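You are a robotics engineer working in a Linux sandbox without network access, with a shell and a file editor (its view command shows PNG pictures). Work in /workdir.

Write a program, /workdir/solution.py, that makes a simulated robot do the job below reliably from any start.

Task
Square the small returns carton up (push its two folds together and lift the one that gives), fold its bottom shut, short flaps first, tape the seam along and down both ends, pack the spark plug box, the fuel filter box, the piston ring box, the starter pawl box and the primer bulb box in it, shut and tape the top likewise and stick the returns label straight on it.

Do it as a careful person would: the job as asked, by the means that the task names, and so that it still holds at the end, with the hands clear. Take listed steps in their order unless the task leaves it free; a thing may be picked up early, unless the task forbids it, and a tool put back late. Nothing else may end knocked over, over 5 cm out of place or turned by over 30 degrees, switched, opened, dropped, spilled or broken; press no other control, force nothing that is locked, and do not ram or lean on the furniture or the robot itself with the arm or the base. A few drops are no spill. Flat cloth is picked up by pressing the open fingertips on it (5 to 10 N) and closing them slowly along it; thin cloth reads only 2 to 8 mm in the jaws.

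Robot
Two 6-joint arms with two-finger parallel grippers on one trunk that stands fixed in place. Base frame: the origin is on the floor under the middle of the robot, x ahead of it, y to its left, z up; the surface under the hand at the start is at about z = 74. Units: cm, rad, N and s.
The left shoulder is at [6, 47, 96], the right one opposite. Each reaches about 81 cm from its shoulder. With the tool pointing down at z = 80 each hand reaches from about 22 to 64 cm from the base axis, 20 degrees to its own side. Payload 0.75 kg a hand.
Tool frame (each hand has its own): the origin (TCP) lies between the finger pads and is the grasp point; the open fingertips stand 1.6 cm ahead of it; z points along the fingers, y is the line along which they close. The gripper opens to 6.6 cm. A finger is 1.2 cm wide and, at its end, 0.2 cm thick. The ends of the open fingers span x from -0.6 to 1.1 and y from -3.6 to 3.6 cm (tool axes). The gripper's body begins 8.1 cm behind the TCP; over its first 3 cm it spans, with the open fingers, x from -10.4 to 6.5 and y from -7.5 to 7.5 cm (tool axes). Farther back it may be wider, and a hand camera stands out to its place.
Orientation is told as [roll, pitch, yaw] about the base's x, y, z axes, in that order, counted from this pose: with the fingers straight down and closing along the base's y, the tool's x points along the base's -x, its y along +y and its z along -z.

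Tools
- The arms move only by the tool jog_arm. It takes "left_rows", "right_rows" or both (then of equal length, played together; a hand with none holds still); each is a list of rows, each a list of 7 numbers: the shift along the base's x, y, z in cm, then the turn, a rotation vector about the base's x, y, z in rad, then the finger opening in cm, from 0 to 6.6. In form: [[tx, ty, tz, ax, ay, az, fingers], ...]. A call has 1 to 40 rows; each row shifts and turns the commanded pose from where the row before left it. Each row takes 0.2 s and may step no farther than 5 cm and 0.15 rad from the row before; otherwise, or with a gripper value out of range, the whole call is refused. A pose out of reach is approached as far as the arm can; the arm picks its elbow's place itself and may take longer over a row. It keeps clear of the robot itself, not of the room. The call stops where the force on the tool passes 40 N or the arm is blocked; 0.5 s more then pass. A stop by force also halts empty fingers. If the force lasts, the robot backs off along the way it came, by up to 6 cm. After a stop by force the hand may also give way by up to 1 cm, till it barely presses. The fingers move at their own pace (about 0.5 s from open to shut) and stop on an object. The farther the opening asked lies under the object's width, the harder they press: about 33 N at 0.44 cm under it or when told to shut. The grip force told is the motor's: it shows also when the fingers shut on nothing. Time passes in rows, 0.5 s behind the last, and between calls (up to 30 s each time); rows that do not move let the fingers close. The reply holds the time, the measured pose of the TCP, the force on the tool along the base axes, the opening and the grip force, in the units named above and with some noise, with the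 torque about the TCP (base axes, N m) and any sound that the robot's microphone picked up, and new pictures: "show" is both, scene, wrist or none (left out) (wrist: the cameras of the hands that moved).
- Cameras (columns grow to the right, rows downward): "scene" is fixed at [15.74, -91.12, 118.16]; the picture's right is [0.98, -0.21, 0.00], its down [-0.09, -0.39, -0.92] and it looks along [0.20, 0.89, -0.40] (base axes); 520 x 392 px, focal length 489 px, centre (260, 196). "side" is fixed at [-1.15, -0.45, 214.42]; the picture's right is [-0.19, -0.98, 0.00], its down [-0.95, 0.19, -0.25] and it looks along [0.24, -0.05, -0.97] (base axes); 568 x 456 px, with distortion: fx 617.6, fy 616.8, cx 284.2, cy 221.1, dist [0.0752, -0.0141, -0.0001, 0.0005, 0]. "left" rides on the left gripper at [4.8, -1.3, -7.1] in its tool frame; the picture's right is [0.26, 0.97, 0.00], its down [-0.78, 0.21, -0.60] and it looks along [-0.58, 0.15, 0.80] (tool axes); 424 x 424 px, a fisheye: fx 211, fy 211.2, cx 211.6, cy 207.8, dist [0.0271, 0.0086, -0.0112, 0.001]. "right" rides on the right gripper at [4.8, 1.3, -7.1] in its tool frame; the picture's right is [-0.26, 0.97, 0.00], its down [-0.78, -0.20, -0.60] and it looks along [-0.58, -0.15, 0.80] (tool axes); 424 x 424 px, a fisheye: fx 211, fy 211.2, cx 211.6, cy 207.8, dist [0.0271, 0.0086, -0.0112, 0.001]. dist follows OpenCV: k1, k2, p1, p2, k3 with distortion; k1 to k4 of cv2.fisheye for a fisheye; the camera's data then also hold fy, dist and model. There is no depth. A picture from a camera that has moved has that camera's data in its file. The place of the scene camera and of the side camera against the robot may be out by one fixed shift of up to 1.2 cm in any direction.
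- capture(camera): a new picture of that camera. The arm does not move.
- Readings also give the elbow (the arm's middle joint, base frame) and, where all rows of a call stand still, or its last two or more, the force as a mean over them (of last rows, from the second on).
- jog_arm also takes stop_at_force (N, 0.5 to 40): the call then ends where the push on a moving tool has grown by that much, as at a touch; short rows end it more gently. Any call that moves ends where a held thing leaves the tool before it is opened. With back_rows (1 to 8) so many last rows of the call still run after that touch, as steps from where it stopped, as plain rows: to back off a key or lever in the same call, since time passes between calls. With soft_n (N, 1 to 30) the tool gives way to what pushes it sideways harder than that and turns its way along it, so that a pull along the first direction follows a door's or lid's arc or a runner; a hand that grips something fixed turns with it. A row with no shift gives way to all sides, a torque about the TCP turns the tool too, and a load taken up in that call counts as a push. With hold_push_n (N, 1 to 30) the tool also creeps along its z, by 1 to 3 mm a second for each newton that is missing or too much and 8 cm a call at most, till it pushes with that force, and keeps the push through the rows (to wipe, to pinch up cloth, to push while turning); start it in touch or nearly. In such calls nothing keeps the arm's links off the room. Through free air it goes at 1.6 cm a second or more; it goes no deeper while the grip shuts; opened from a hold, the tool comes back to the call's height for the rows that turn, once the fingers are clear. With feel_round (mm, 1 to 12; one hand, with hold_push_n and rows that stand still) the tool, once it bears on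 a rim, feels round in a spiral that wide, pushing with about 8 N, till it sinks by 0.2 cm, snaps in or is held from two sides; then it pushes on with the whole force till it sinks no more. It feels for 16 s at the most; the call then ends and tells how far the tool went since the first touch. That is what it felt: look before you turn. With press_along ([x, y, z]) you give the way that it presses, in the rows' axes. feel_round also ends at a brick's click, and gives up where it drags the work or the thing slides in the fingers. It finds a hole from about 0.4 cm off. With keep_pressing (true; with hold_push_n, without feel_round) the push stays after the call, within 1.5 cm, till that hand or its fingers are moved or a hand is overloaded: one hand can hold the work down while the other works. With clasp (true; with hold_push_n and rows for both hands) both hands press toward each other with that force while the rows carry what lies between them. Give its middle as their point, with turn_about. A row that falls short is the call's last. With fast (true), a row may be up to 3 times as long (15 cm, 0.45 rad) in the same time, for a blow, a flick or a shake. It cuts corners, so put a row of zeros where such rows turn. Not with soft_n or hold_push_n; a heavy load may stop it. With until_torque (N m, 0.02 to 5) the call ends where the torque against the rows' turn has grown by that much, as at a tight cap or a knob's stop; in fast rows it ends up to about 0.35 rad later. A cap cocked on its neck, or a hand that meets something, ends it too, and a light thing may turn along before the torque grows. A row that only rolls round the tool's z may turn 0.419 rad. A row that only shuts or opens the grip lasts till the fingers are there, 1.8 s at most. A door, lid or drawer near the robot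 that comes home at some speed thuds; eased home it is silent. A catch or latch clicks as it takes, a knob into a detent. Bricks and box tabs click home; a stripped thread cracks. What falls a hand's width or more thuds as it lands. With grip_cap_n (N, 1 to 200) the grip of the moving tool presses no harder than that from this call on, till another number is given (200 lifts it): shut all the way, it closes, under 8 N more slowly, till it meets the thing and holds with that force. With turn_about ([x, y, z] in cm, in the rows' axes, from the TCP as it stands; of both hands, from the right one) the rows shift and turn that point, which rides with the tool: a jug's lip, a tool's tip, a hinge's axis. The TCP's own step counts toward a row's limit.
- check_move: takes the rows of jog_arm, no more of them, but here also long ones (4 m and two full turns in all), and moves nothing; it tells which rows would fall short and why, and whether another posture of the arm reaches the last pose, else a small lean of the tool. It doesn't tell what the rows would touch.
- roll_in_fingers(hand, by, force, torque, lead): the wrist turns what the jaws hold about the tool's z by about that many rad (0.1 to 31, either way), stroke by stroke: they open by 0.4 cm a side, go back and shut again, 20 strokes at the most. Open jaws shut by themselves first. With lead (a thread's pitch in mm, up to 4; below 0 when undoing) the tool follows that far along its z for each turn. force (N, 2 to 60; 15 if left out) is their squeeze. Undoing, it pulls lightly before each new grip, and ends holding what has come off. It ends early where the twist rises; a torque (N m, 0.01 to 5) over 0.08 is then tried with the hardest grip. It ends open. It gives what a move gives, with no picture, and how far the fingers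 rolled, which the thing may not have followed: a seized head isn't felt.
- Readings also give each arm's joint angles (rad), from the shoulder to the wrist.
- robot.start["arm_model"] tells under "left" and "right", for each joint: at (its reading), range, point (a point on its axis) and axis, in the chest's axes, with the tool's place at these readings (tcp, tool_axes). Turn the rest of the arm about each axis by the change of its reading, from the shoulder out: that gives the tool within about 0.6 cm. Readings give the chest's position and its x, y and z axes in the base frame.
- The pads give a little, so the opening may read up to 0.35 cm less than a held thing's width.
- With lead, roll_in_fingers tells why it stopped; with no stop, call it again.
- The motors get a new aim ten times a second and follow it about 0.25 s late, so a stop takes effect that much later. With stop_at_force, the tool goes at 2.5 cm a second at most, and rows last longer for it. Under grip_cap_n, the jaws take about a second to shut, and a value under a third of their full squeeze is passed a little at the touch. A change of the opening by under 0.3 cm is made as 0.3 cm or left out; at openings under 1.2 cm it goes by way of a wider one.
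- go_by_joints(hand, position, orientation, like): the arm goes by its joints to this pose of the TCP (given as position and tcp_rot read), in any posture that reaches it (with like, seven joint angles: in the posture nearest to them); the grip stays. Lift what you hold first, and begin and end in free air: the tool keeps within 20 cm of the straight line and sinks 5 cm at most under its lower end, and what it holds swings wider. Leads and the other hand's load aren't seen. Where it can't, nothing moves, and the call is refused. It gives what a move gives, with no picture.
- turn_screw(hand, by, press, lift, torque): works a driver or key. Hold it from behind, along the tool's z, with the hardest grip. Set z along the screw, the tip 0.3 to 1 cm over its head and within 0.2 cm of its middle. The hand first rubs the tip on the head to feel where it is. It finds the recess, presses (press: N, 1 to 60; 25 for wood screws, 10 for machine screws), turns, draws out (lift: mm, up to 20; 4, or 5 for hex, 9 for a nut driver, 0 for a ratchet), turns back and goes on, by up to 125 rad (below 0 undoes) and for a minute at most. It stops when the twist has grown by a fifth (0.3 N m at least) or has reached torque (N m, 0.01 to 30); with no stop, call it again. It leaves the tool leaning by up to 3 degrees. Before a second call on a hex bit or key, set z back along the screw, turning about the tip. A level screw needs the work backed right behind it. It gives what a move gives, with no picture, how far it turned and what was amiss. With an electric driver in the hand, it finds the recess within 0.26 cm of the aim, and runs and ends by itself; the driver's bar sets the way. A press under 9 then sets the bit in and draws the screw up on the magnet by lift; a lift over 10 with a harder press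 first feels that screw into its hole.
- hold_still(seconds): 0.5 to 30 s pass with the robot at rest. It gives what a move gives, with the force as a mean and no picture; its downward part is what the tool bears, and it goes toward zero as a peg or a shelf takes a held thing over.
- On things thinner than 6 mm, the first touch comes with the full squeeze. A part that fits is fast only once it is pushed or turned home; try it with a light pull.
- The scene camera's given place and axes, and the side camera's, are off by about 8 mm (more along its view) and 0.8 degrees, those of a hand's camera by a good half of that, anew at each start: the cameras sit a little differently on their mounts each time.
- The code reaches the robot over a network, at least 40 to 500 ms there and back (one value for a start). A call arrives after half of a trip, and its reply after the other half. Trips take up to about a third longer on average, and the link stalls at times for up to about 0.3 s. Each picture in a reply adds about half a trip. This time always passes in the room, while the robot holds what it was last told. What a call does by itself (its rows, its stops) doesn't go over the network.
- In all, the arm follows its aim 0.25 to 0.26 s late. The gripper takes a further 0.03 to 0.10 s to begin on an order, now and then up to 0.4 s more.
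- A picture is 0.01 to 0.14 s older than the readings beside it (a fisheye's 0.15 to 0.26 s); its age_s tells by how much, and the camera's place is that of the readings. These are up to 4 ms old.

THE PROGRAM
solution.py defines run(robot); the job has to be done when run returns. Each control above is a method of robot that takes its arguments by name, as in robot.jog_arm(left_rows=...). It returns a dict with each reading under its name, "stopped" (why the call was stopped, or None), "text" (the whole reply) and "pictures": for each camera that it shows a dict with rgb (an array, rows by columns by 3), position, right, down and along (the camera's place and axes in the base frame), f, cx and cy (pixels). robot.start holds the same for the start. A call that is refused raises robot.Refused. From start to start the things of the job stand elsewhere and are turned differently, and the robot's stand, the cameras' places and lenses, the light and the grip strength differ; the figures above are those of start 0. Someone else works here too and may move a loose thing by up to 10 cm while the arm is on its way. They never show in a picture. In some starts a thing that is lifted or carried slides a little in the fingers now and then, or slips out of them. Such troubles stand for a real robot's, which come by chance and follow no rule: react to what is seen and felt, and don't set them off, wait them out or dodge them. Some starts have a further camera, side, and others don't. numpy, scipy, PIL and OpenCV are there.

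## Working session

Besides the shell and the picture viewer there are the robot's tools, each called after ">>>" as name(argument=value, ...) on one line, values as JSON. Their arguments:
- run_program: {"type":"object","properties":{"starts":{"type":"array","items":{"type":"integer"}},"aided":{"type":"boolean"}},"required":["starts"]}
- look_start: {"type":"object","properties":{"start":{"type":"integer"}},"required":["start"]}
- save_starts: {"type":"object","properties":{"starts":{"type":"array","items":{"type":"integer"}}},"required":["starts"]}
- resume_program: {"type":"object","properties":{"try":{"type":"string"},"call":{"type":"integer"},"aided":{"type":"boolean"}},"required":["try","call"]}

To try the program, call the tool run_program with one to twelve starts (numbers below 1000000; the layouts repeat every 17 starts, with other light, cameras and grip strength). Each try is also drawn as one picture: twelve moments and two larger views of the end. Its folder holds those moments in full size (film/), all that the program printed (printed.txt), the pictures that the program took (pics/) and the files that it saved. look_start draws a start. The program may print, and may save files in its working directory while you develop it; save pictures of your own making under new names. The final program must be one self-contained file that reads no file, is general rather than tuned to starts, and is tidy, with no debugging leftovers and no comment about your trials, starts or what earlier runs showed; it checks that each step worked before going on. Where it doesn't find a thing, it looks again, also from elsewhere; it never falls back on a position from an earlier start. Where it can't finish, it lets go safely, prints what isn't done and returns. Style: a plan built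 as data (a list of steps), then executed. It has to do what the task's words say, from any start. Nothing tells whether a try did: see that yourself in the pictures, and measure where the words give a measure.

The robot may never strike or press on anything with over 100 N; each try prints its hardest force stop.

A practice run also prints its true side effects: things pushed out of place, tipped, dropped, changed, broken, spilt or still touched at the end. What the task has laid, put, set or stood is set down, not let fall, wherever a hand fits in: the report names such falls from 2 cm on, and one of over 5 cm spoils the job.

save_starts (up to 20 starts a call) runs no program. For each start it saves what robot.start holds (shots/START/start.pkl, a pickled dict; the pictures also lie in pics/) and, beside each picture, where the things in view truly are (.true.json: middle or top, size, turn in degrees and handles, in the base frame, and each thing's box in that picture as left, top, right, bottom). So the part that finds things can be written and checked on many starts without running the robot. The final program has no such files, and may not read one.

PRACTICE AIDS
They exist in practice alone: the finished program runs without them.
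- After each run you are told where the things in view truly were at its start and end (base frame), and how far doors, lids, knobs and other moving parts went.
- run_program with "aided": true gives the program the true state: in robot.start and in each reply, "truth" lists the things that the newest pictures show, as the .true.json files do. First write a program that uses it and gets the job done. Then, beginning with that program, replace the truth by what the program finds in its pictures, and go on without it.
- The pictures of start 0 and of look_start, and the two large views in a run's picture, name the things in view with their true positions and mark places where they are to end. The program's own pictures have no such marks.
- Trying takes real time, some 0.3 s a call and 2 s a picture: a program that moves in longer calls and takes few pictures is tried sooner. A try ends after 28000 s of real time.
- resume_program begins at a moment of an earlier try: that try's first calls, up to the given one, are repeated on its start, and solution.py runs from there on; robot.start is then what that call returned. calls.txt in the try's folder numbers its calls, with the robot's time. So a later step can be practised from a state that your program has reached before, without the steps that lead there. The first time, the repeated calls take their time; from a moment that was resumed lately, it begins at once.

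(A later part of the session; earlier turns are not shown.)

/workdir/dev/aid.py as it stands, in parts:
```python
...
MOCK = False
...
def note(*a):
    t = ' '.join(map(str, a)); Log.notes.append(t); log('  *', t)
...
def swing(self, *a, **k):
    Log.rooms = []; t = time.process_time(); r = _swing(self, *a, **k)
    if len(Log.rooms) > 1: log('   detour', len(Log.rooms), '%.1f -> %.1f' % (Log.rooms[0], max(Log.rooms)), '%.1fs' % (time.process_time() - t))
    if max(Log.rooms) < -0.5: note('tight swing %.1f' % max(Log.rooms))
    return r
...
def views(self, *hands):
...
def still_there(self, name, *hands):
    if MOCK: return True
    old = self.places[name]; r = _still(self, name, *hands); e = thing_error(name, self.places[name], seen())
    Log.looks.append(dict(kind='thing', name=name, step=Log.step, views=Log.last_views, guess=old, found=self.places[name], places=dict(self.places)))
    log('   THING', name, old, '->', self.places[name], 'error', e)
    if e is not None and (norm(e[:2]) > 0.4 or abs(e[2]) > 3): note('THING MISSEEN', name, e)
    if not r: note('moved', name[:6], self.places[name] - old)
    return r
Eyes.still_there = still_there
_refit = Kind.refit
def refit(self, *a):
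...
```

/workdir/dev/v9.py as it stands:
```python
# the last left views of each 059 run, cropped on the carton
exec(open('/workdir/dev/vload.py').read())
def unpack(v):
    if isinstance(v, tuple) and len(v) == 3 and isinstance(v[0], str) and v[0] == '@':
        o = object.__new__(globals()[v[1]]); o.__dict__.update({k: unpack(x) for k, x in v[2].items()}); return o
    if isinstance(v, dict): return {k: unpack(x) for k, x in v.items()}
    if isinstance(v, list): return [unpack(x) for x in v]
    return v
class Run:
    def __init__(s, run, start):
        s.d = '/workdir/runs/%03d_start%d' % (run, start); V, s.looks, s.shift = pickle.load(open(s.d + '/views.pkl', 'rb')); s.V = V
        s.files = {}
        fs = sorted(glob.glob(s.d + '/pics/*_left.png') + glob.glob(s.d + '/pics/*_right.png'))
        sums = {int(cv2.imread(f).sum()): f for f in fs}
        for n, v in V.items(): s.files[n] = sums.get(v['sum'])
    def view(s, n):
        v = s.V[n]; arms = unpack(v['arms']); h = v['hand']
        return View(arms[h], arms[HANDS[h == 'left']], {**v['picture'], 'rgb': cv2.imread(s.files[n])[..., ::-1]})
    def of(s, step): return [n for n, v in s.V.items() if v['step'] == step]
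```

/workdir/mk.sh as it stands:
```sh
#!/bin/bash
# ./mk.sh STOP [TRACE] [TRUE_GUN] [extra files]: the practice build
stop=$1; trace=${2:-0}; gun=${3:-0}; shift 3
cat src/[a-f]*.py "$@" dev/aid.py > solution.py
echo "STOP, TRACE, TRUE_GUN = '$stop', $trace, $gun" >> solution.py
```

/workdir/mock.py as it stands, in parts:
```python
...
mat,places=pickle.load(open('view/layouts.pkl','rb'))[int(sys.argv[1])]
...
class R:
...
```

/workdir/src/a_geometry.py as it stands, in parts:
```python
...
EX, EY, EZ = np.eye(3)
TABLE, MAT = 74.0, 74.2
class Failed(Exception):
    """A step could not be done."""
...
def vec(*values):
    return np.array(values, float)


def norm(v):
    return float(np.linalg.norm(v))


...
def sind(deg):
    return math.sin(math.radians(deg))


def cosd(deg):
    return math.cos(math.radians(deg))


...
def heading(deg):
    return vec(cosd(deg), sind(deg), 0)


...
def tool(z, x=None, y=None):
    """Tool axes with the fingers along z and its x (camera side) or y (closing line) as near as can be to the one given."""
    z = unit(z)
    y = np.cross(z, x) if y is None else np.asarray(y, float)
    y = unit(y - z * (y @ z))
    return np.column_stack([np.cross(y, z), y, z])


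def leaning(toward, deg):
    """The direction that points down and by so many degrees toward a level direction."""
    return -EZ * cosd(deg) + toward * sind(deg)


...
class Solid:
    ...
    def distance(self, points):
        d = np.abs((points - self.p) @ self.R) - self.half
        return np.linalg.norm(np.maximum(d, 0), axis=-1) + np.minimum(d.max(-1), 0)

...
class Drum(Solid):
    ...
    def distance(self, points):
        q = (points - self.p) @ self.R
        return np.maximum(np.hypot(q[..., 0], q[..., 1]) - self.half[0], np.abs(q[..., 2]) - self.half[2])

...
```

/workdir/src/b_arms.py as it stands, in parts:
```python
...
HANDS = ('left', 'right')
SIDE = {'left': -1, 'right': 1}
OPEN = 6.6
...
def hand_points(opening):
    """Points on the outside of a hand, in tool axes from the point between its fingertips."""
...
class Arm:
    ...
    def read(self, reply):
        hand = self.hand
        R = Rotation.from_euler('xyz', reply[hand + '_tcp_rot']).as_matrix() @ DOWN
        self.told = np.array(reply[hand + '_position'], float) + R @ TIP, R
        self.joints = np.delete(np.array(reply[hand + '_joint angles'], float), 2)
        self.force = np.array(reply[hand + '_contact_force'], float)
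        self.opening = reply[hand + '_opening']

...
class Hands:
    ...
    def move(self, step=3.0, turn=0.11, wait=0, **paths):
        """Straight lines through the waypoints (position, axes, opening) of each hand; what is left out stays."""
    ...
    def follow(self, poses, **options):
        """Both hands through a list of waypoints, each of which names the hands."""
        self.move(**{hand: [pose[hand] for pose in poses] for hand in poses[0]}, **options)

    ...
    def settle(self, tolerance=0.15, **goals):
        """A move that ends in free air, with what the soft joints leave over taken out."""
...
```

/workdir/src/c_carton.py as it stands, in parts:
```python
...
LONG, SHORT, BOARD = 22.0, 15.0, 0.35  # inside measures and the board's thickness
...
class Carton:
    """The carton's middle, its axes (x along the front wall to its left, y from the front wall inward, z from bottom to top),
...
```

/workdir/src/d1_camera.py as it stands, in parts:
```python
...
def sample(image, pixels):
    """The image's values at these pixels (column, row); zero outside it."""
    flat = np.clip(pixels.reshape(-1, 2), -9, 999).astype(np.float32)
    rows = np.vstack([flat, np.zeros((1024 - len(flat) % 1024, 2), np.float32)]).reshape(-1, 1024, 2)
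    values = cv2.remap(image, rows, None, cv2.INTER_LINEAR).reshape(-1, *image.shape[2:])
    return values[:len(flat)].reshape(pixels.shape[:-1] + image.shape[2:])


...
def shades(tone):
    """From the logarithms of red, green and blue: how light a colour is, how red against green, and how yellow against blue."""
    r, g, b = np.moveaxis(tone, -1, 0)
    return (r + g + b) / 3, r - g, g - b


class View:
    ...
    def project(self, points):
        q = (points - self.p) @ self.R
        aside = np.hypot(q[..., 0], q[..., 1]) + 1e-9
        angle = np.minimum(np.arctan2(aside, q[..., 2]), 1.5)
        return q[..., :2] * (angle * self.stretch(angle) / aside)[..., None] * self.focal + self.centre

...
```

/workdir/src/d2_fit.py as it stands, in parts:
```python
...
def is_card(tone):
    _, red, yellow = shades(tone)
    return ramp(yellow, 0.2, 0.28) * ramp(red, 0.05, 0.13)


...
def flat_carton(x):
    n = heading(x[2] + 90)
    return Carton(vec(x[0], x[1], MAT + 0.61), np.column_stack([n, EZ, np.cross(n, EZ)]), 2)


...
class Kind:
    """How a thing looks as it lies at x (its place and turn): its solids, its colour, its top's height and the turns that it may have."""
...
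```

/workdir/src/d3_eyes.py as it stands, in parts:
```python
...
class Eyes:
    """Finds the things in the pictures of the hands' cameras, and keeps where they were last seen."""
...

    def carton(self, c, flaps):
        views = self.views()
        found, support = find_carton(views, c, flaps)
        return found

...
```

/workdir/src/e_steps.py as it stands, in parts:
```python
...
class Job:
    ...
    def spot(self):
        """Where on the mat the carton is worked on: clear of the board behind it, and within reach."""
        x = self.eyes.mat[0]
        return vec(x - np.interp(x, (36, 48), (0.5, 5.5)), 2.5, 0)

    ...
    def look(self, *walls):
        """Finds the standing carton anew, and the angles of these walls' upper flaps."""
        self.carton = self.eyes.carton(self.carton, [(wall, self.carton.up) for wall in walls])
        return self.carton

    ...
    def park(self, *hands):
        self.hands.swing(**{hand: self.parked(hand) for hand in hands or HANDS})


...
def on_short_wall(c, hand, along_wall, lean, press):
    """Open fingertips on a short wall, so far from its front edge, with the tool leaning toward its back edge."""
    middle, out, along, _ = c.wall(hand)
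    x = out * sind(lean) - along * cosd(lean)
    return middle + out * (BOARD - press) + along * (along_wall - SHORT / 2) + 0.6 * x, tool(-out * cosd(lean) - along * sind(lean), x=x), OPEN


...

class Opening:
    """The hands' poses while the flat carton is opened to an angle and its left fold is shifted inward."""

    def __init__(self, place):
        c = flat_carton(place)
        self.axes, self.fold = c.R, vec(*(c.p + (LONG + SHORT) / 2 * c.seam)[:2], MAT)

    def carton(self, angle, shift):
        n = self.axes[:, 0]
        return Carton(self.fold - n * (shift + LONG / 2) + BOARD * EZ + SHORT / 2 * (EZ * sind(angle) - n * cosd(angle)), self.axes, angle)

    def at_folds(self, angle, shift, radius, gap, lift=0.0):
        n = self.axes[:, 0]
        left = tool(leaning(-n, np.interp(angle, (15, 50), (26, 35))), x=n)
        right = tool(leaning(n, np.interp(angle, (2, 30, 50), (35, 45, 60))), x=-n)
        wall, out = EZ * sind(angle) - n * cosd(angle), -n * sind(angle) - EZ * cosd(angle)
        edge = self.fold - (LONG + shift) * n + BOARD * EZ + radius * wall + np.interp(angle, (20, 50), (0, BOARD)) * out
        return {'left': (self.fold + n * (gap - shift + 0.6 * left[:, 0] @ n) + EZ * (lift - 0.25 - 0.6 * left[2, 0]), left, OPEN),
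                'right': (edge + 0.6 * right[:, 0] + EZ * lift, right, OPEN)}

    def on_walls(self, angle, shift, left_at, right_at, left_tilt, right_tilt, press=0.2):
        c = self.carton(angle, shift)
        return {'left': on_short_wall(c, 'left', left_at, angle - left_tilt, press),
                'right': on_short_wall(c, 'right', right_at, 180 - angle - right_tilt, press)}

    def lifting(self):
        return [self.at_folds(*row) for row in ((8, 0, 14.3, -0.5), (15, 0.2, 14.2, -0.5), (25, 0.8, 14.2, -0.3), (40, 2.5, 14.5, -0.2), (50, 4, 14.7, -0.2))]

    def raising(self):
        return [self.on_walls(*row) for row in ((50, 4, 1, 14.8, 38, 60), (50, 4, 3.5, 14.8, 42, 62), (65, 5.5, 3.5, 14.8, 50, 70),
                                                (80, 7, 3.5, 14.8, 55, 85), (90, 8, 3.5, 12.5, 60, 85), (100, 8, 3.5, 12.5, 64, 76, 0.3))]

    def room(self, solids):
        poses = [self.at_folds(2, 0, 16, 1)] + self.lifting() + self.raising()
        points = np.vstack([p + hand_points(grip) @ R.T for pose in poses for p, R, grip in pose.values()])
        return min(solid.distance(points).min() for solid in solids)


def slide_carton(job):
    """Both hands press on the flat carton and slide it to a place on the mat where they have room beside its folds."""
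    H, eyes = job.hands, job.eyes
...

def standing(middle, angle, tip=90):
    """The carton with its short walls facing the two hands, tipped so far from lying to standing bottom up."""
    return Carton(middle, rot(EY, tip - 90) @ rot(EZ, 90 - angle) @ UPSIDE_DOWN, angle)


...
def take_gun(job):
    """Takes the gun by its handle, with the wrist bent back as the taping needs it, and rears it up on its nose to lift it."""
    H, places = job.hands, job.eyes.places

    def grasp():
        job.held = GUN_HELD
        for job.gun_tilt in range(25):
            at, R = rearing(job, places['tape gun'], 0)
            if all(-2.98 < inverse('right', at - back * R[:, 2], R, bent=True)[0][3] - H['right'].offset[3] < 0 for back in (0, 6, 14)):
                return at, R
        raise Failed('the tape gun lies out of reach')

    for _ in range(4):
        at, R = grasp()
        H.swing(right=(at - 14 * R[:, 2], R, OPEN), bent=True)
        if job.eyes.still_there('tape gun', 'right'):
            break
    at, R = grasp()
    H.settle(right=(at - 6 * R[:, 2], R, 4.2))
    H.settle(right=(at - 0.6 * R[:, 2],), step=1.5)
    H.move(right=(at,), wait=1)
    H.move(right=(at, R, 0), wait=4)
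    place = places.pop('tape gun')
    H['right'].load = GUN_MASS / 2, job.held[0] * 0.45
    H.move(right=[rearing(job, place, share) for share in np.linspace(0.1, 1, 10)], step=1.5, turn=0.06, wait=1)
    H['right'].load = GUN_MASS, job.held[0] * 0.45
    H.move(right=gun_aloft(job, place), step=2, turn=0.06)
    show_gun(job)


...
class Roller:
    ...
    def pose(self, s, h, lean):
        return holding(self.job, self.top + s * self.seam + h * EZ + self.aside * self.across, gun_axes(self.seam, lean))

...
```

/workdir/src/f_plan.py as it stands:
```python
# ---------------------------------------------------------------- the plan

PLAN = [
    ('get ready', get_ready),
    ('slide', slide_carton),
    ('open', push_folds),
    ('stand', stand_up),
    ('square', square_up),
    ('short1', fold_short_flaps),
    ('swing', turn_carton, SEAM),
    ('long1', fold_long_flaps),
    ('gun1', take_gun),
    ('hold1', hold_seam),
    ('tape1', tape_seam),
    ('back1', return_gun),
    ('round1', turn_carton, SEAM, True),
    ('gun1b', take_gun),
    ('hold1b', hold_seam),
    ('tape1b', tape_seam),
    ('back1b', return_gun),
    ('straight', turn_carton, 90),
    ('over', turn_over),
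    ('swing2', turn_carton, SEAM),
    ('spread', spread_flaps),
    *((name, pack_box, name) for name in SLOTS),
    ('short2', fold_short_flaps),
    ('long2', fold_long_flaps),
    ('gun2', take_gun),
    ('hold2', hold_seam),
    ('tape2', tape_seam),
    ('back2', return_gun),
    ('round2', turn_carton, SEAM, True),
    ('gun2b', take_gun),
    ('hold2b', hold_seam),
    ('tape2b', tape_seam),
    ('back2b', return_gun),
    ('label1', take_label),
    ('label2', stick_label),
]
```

View /workdir/view/a.png

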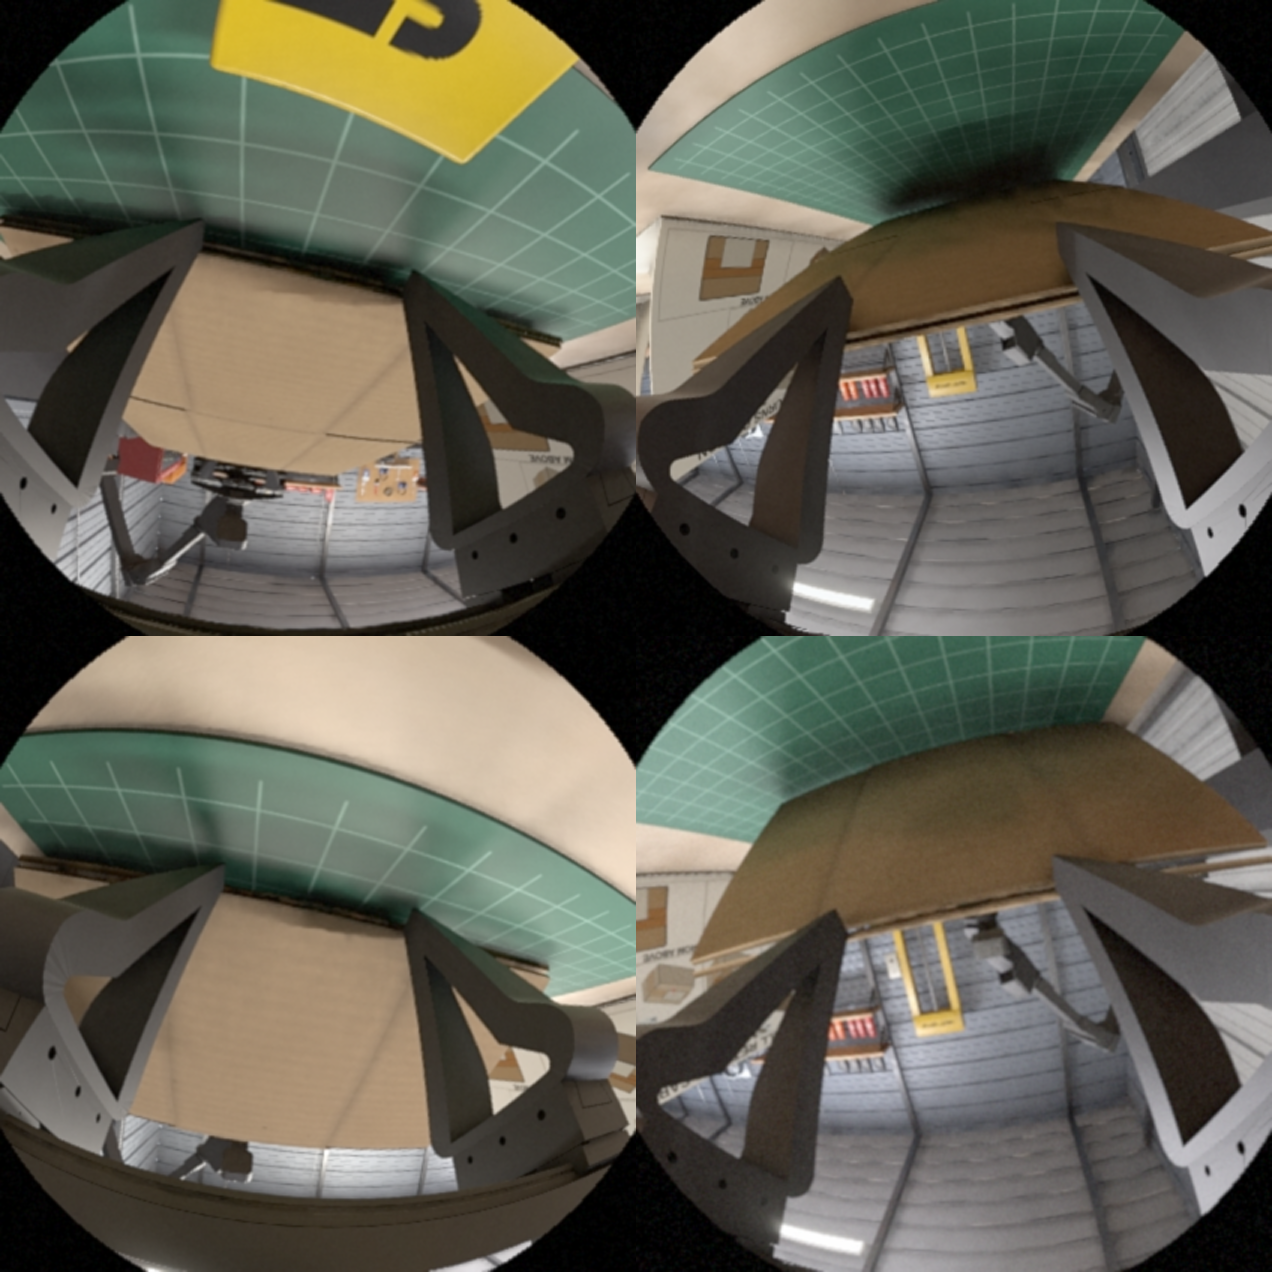

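```bash
cd /workdir && python - <<'E'
import re
s=open('src/e_steps.py').read()
a=s.index('class Opening:'); b=s.index('def standing(')
new='''class Opening:
    """The hands' poses while the flat carton is pushed against the left fingertips, opened to an angle and shifted inward."""

    def __init__(self, place, higher=0.0):
        c = flat_carton(place)
        self.axes, self.higher, self.fold = c.R, higher, vec(*(c.p + ((LONG + SHORT) / 2 + 0.6) * c.seam)[:2], MAT)

    def carton(self, angle, shift=0):
        n = self.axes[:, 0]
        return Carton(self.fold - n * (shift + LONG / 2) + BOARD * EZ + SHORT / 2 * (EZ * sind(angle) - n * cosd(angle)), self.axes, angle)

    def at_folds(self, angle, radius, lift=0.0):
        n = self.axes[:, 0]
        left = tool(leaning(-n, np.interp(angle, (15, 50), (24, 35))), x=n)
        right = tool(leaning(n, np.interp(angle, (2, 30, 50), (35, 45, 60))), x=-n)
        wall, out = EZ * sind(angle) - n * cosd(angle), -n * sind(angle) - EZ * cosd(angle)
        edge = self.fold - LONG * n + BOARD * EZ + radius * wall + np.interp(angle, (20, 50), (-self.higher, BOARD)) * out
        return {'left': (self.fold + n * 0.6 * (left[:, 0] @ n) + EZ * (lift - 0.15 - 0.6 * left[2, 0]), left, OPEN),
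                'right': (edge + 0.6 * right[:, 0] + EZ * lift, right, OPEN)}

    def on_walls(self, angle, shift, left_at, right_at, left_tilt, right_tilt, press=0.2):
        c = self.carton(angle, shift)
        return {'left': on_short_wall(c, 'left', left_at, angle - left_tilt, press),
                'right': on_short_wall(c, 'right', right_at, 180 - angle - right_tilt, press)}

    def lifting(self):
        return [self.at_folds(*row) for row in ((2, 14.2), (8, 14.1), (15, 14.1), (25, 14.1), (40, 14.4), (50, 14.6))]

    def raising(self):
        return [self.on_walls(*row) for row in ((50, 0, 1, 14.8, 38, 60), (50, 0.5, 3.5, 14.8, 42, 62), (58, 3, 3.5, 14.8, 46, 66), (68, 5.5, 3.5, 14.8, 50, 72),
                                                (80, 7.5, 3.5, 14.8, 55, 85), (90, 8.5, 3.5, 12.5, 60, 85), (100, 8.5, 3.5, 12.5, 64, 76, 0.3))]

    def room(self, solids):
        poses = [self.at_folds(2, 16.6)] + self.lifting() + self.raising()
        points = np.vstack([p + hand_points(grip) @ R.T for pose in poses for p, R, grip in pose.values()])
        return min(solid.distance(points).min() for solid in solids)


def slide_carton(job):
    """Both hands press on the flat carton and slide it to a place on the mat where they have room beside its folds."""
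    H, eyes = job.hands, job.eyes
    middle, solids = vec(max(job.spot[0], eyes.mat[0] - 3), eyes.mat[1] - 1.5, 0), eyes.solids(but=['flat carton'])
    merit = lambda place: min(Opening(place).room(solids), 1.5) - 0.12 * norm((place - middle)[:2])
    goal = max((middle + (x, y, 0) for x in (-1.5, 0, 1.5, 3) for y in range(-3, 5)), key=merit)

    def on_top(place, height):
        p, n = vec(*place[:2], MAT + 1 + height), heading(place[2] + 90)
        return {hand: (p - SIDE[hand] * 11 * n, tool(leaning(SIDE[hand] * n, 25), x=-SIDE[hand] * n), OPEN) for hand in HANDS}

    for attempt in range(5):
        job.park()
        eyes.still_there('flat carton')
        place = eyes.places['flat carton']
        if norm((place - goal)[:2]) < 3 and abs(place[2]) < 4 + attempt and merit(place) > merit(goal) - 0.4 - 0.3 * attempt:
            return
        H.swing(**on_top(place, 8))
        H.move(**on_top(place, 1))
        H.move(**on_top(place, -0.5 - 0.2 * attempt), step=0.6, wait=2)
        H.move(**on_top(goal, -0.5 - 0.2 * attempt), step=0.7, turn=0.03, wait=1)
        H.move(**on_top(goal, 8))
        eyes.places['flat carton'] = goal
    raise Failed('the flat carton does not slide')


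def push_folds(job):
    """The left fingertips stop one fold while the right ones push and lift the other, till the carton lies open."""
    H, eyes = job.hands, job.eyes
    for higher in (0.1, 0.25, -0.05, 0.35, 0.1, -0.15):
        slide_carton(job)
        opening = Opening(eyes.places['flat carton'], higher)
        H.swing(**opening.at_folds(2, 16.6, 6))
        if not eyes.still_there('flat carton'):
            continue
        opening = Opening(eyes.places['flat carton'], higher)
        H.settle(**opening.at_folds(2, 16.6, 1.4))
        H.move(**opening.at_folds(2, 16.6), step=0.5)
        H.follow(opening.lifting()[:1], step=0.4, wait=1)
        H.follow(opening.lifting()[1:5], step=0.8, wait=1)
        middle, out, along, _ = opening.carton(40).wall('right')
        if eyes.share('right', middle + BOARD * out - np.outer(np.linspace(3, 6, 4), along), is_card) > 0.5:
            break
        H.follow(opening.lifting()[3::-1] + [opening.at_folds(2, 17), opening.at_folds(2, 17, 6)], step=0.8)
    else:
        raise Failed('the flat carton does not open')
    del eyes.places['flat carton']
    job.carton = opening.carton(100, 8.5)
    H.follow(opening.lifting()[5:] + opening.raising(), step=0.8, wait=1)


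'''
s=s[:a]+new+s[b:]
s=s.replace("""    job.eyes.still_there('tape gun', 'right')
    job.park('right')
""","""    job.eyes.still_there('tape gun', 'right')
    job.park('right')
    job.look()
""")
open('src/e_steps.py','w').write(s)
s=open('src/d3_eyes.py').read()
s=s.replace('''    def carton(self, c, flaps):''','''    def share(self, hand, points, colour):
        """How far these points have this colour in a hand's picture."""
        view, = self.views(hand)
        return float(colour(sample(view.tone, view.project(points))).mean())

    def carton(self, c, flaps):''')
open('src/d3_eyes.py','w').write(s)
s=open('src/f_plan.py').read()
s=s.replace("    ('slide', slide_carton),\n","")
open('src/f_plan.py','w').write(s)
s=open('dev/aid.py').read()
s=s.replace('''_refit = Kind.refit''','''_share = Eyes.share
def share(self, *a):
    if MOCK: return 1.0
    r = _share(self, *a); note('share %.2f' % r); return r
Eyes.share = share
_refit = Kind.refit''')
open('dev/aid.py','w').write(s)
E
cat > dev/t1.py <<'E'
exec(open('/workdir/dev/v9.py').read())
for st in (1,2,3,12,13,16):
    r=Run(59,st); n=r.of('open')[1]; v=r.view(n); c=unpack(r.V[n]['carton'])
    middle, out, along, _ = c.wall('right'); pts=middle + BOARD * out - np.outer(np.linspace(3, 6, 4), along)
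    t=sample(v.tone,v.project(pts)); print(st, is_card(t), np.array(shades(t)).T.round(2).tolist())
E
python dev/t1.py; cat mock.py | head -60; cat dry.sh; sh dry.sh 2>&1 | cut -c1-420
```

```text
1 [0. 0. 0. 0.] [[3.190000057220459, -0.4699999988079071, 0.27000001072883606], [3.2300000190734863, -0.5199999809265137, 0.2800000011920929], [3.7200000286102295, -0.4699999988079071, 0.25], [3.7300000190734863, -0.5600000023841858, 0.27000001072883606]]
2 [1.   0.91 1.   0.  ] [[3.6700000762939453, 0.14000000059604645, 0.4300000071525574], [3.5, 0.11999999731779099, 0.4099999964237213], [3.4100000858306885, 0.12999999523162842, 0.4300000071525574], [3.380000114440918, -0.09000000357627869, 0.30000001192092896]]
3 [1.   1.   1.   0.92] [[3.740000009536743, 0.14000000059604645, 0.47999998927116394], [3.609999895095825, 0.1599999964237213, 0.41999998688697815], [3.5, 0.17000000178813934, 0.4099999964237213], [3.380000114440918, 0.11999999731779099, 0.3400000035762787]]
12 [0.79 1.   0.71 0.29] [[3.609999895095825, 0.10999999940395355, 0.3700000047683716], [3.359999895095825, 0.1599999964237213, 0.3700000047683716], [3.319999933242798, 0.10999999940395355, 0.33000001311302185], [3.130000114440918, 0.07000000029802322, 0.28999999165534973]]
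13 [0.91 0.69 0.88 0.75] [[3.490000009536743, 0.11999999731779099, 0.49000000953674316], [3.369999885559082, 0.10999999940395355, 0.4399999976158142], [3.2699999809265137, 0.11999999731779099, 0.4099999964237213], [3.1500000953674316, 0.10999999940395355, 0.4099999964237213]]
16 [1.   0.85 0.73 0.86] [[3.869999885559082, 0.12999999523162842, 0.44999998807907104], [3.680000066757202, 0.11999999731779099, 0.4399999976158142], [3.490000009536743, 0.10999999940395355, 0.4099999964237213], [3.4800000190734863, 0.11999999731779099, 0.36000001430511475]]
"""kinematic dry run of solution.py:  python mock.py LAYOUT [v]"""
import sys,pickle,glob,numpy as np,os
from scipy.spatial.transform import Rotation as Rot
import solution as S
from solution import *
S.MOCK=True; S.Log.loud=len(sys.argv)>2
mat,places=pickle.load(open('view/layouts.pkl','rb'))[int(sys.argv[1])]
S.calibrate=lambda views:({h:FLAWS*0 for h in HANDS},mat,0.1)
def spot(self,name,views,near=None): self.places[name]=places[name]; return True
Eyes.spot=spot; Eyes.find=lambda self,name,views=():spot(self,name,views)
_row_to = Arm.row_to
def row_to(self, q, grip):
    def low(k, v): Log.near[k] = min(Log.near.get(k, 99), v)
    h = self.hand; p, R = forward(h, q); e, w, _ = links(h, q); hp=hand_points(grip)
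    pts = p + hp @ R.T; back = pts[hp[:, 2] < -6]; E=Log.job.eyes
    low('lim', 10 * min((q - LOW).min(), (HIGH - q).min())+.5); low('reach', 60.8 - norm(w - shoulder(h))); low('sh', 14 - weight_moments(h, q, self.load)[1])
    if E.places:
        for n,s in zip(('plat','table','board'),E.obstacles()): low(n, min(s.distance(back).min(), s.distance(np.array([e, (e + w) / 2, w])).min() - 3))
        for n,x in E.places.items():
            if n!='flat carton' and n not in Log.step and not (n=='tape gun' and Log.step[:3] in('gun','bac')) and not (n=='label' and 'label' in Log.step):
                low(n[:5],min(s.distance(pts).min() for s in E.solids(but=[k for k in E.places if k!=n])))
                c=Log.job.carton
    o = Log.hands['left' if h == 'right' else 'right']; op = o.aim[0] + hand_points(o.grip)[::2] @ o.aim[1].T
    low('hands', np.linalg.norm(pts[::2, None] - op, axis=-1).min())
    return _row_to(self, q, grip)
Arm.row_to = row_to
class R:
    class Refused(Exception): pass
    def __init__(s):
        s.start=pickle.load(open('shots/%s/start.pkl'%sys.argv[1],'rb')); s.t=0
        s.q={h:np.delete(np.array(s.start[h+'_joint angles']),2) for h in S.HANDS}; s.g={h:6.6 for h in S.HANDS}; s.c=None
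    def reply(s):
        r=dict(time=s.t,stopped=None,text='',pictures={})
        for h in S.HANDS:
            p,M=S.forward(h,s.q[h]); w=2.2 if Log.step[:3] in('gun','hol','tap','bac') and h=='right' else BOXES[Log.step][1] if Log.step in BOXES else 0
            r.update({h+'_position':p-M@S.TIP,h+'_tcp_rot':Rot.from_matrix(M@S.DOWN).as_euler('xyz'),h+'_joint angles':np.insert(s.q[h],2,0),h+'_contact_force':[0,0,0],h+'_opening':max(w,s.g[h]),h+'_gripper_force':0,h+'_moment':[0,0,0]})
        return r
    def jog_arm(s,**k):
        A=S.Log.hands
        if s.c is None: s.c={h:S.inverse(h,*S.Log.sent0[h],s.q[h])[0] for h in S.HANDS}
        for h in S.HANDS:
            for row in k.get(h+'_rows',[]):
                assert np.linalg.norm(row[:3])<=5 and np.linalg.norm(row[3:6])<=0.15 and 0<=row[6]<=6.6,row
                p,M=S.forward(h,s.c[h]); M2=Rot.from_rotvec(row[3:6]).as_matrix()@M
                s.c[h]=S.inverse(h,p-M@S.TIP+row[:3]+M2@S.TIP,M2,s.c[h])[0]; s.g[h]=row[6]
                m=S.weight_moments(h,s.q[h],A[h].load); b=0.92*(S.FRICTION+S.LOADED*abs(m)); z=s.c[h]+S.SAG*m; s.q[h]=np.clip(s.q[h],z-b,z+b)
        s.t+=0.5+0.2*len(k.get('left_rows',k.get('right_rows'))); r=s.reply()
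        if Log.step[:3]=='tap': r['text']='heard: rip'
        return r
    def go_by_joints(s,hand,position,orientation,like):
        if s.c is None: s.c={h:S.inverse(h,*S.Log.sent0[h],s.q[h])[0] for h in S.HANDS}
        s.c[hand]=np.delete(np.array(like),2); s.q[hand]=s.c[hand].copy(); return s.reply()
    def hold_still(s,seconds): s.t+=seconds; return s.reply()
S.run(R())
for l in ${@:-1 2 3 4 5 6 7 8 9 10 11}; do echo $l; done | xargs -P 2 -I{} sh -c 'echo "{}: $(python mock.py {} 2>&1 | tail -4 | sed -E "s/[a-z0-9]+\[lim1\.[0-9]\] //g")"'
1: open[tape 1.0; spark0.7; prime1.0] stand[spark0.7] END back1 #108 t346
2: open[spark0.9; prime0.6] END back1 #108 t346
4: open[prime1.0] END back1 #108 t347
3: open[prime1.1] square[lim1.4; plat0.3] END back1 #108 t347
5: END back1 #108 t348
6: open[fuel 0.6] END back1 #108 t348
7: slide[tape 0.3] open[prime1.0] square[lim1.4; plat0.6; board0.6] END back1 #108 t350
8: END back1 #108 t347
9: open[fuel 1.0; prime0.6] END back1 #108 t346
10: open[pisto1.1; prime0.5] END back1 #108 t347
11: open[fuel 1.0; prime1.0] END back1 #108 t347
```

```bash
cd /workdir && sed -i "s/np.outer(np.linspace(3, 6, 4), along), is_card) > 0.5/np.outer(np.linspace(2, 5, 7), along), is_card) > 0.3/" src/e_steps.py && ./mk.sh none 0 0 && sh dry.sh 2>&1 | cut -c1-420
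```

```text
2: open[spark0.6; prime0.7] over[prime1.3] END label2 #416 t1089
1: open[tape 1.0; spark0.6; prime1.1] stand[spark0.6] over[prime1.3] spark p[label1.2] fuel fi[189 24 -8 ] primer [0 18 0 ] END label2 #416 t1099
4: open[prime1.1] over[prime1.0] END label2 #416 t1095
3: open[label1.5; prime1.2] square[lim1.4; plat0.3] over[prime1.2] spark p[0 24 -8 ] starter[180 24 8 ; plat1.2] END label2 #420 t1100
5: starter[180 24 -8 ; prime1.3] END label2 #416 t1109
6: open[fuel 0.5; pisto0.7] stand[fuel 1.2] over[fuel 1.1] END label2 #417 t1113
7: open[tape 0.3; prime1.1] square[lim1.4; plat0.6; board0.6] spark p[0 24 8 ; label1.5] END label2 #421 t1109
8: fuel fi[label1.2] piston [start1.1] starter[180 18 0 ] END label2 #418 t1117
9: open[fuel 0.5; prime0.6] over[fuel 1.1] fuel fi[label1.5] END label2 #416 t1086
10: open[pisto1.1; prime0.4] over[label0.1] spark p[180 30 0 ; lim1.1; label0.2; fuel 0.8] END label2 #417 t1098
11: open[fuel 0.5; prime0.8] over[fuel 1.1] spark p[0 18 8 ] fuel fi[label1.4] END label2 #417 t1107
```

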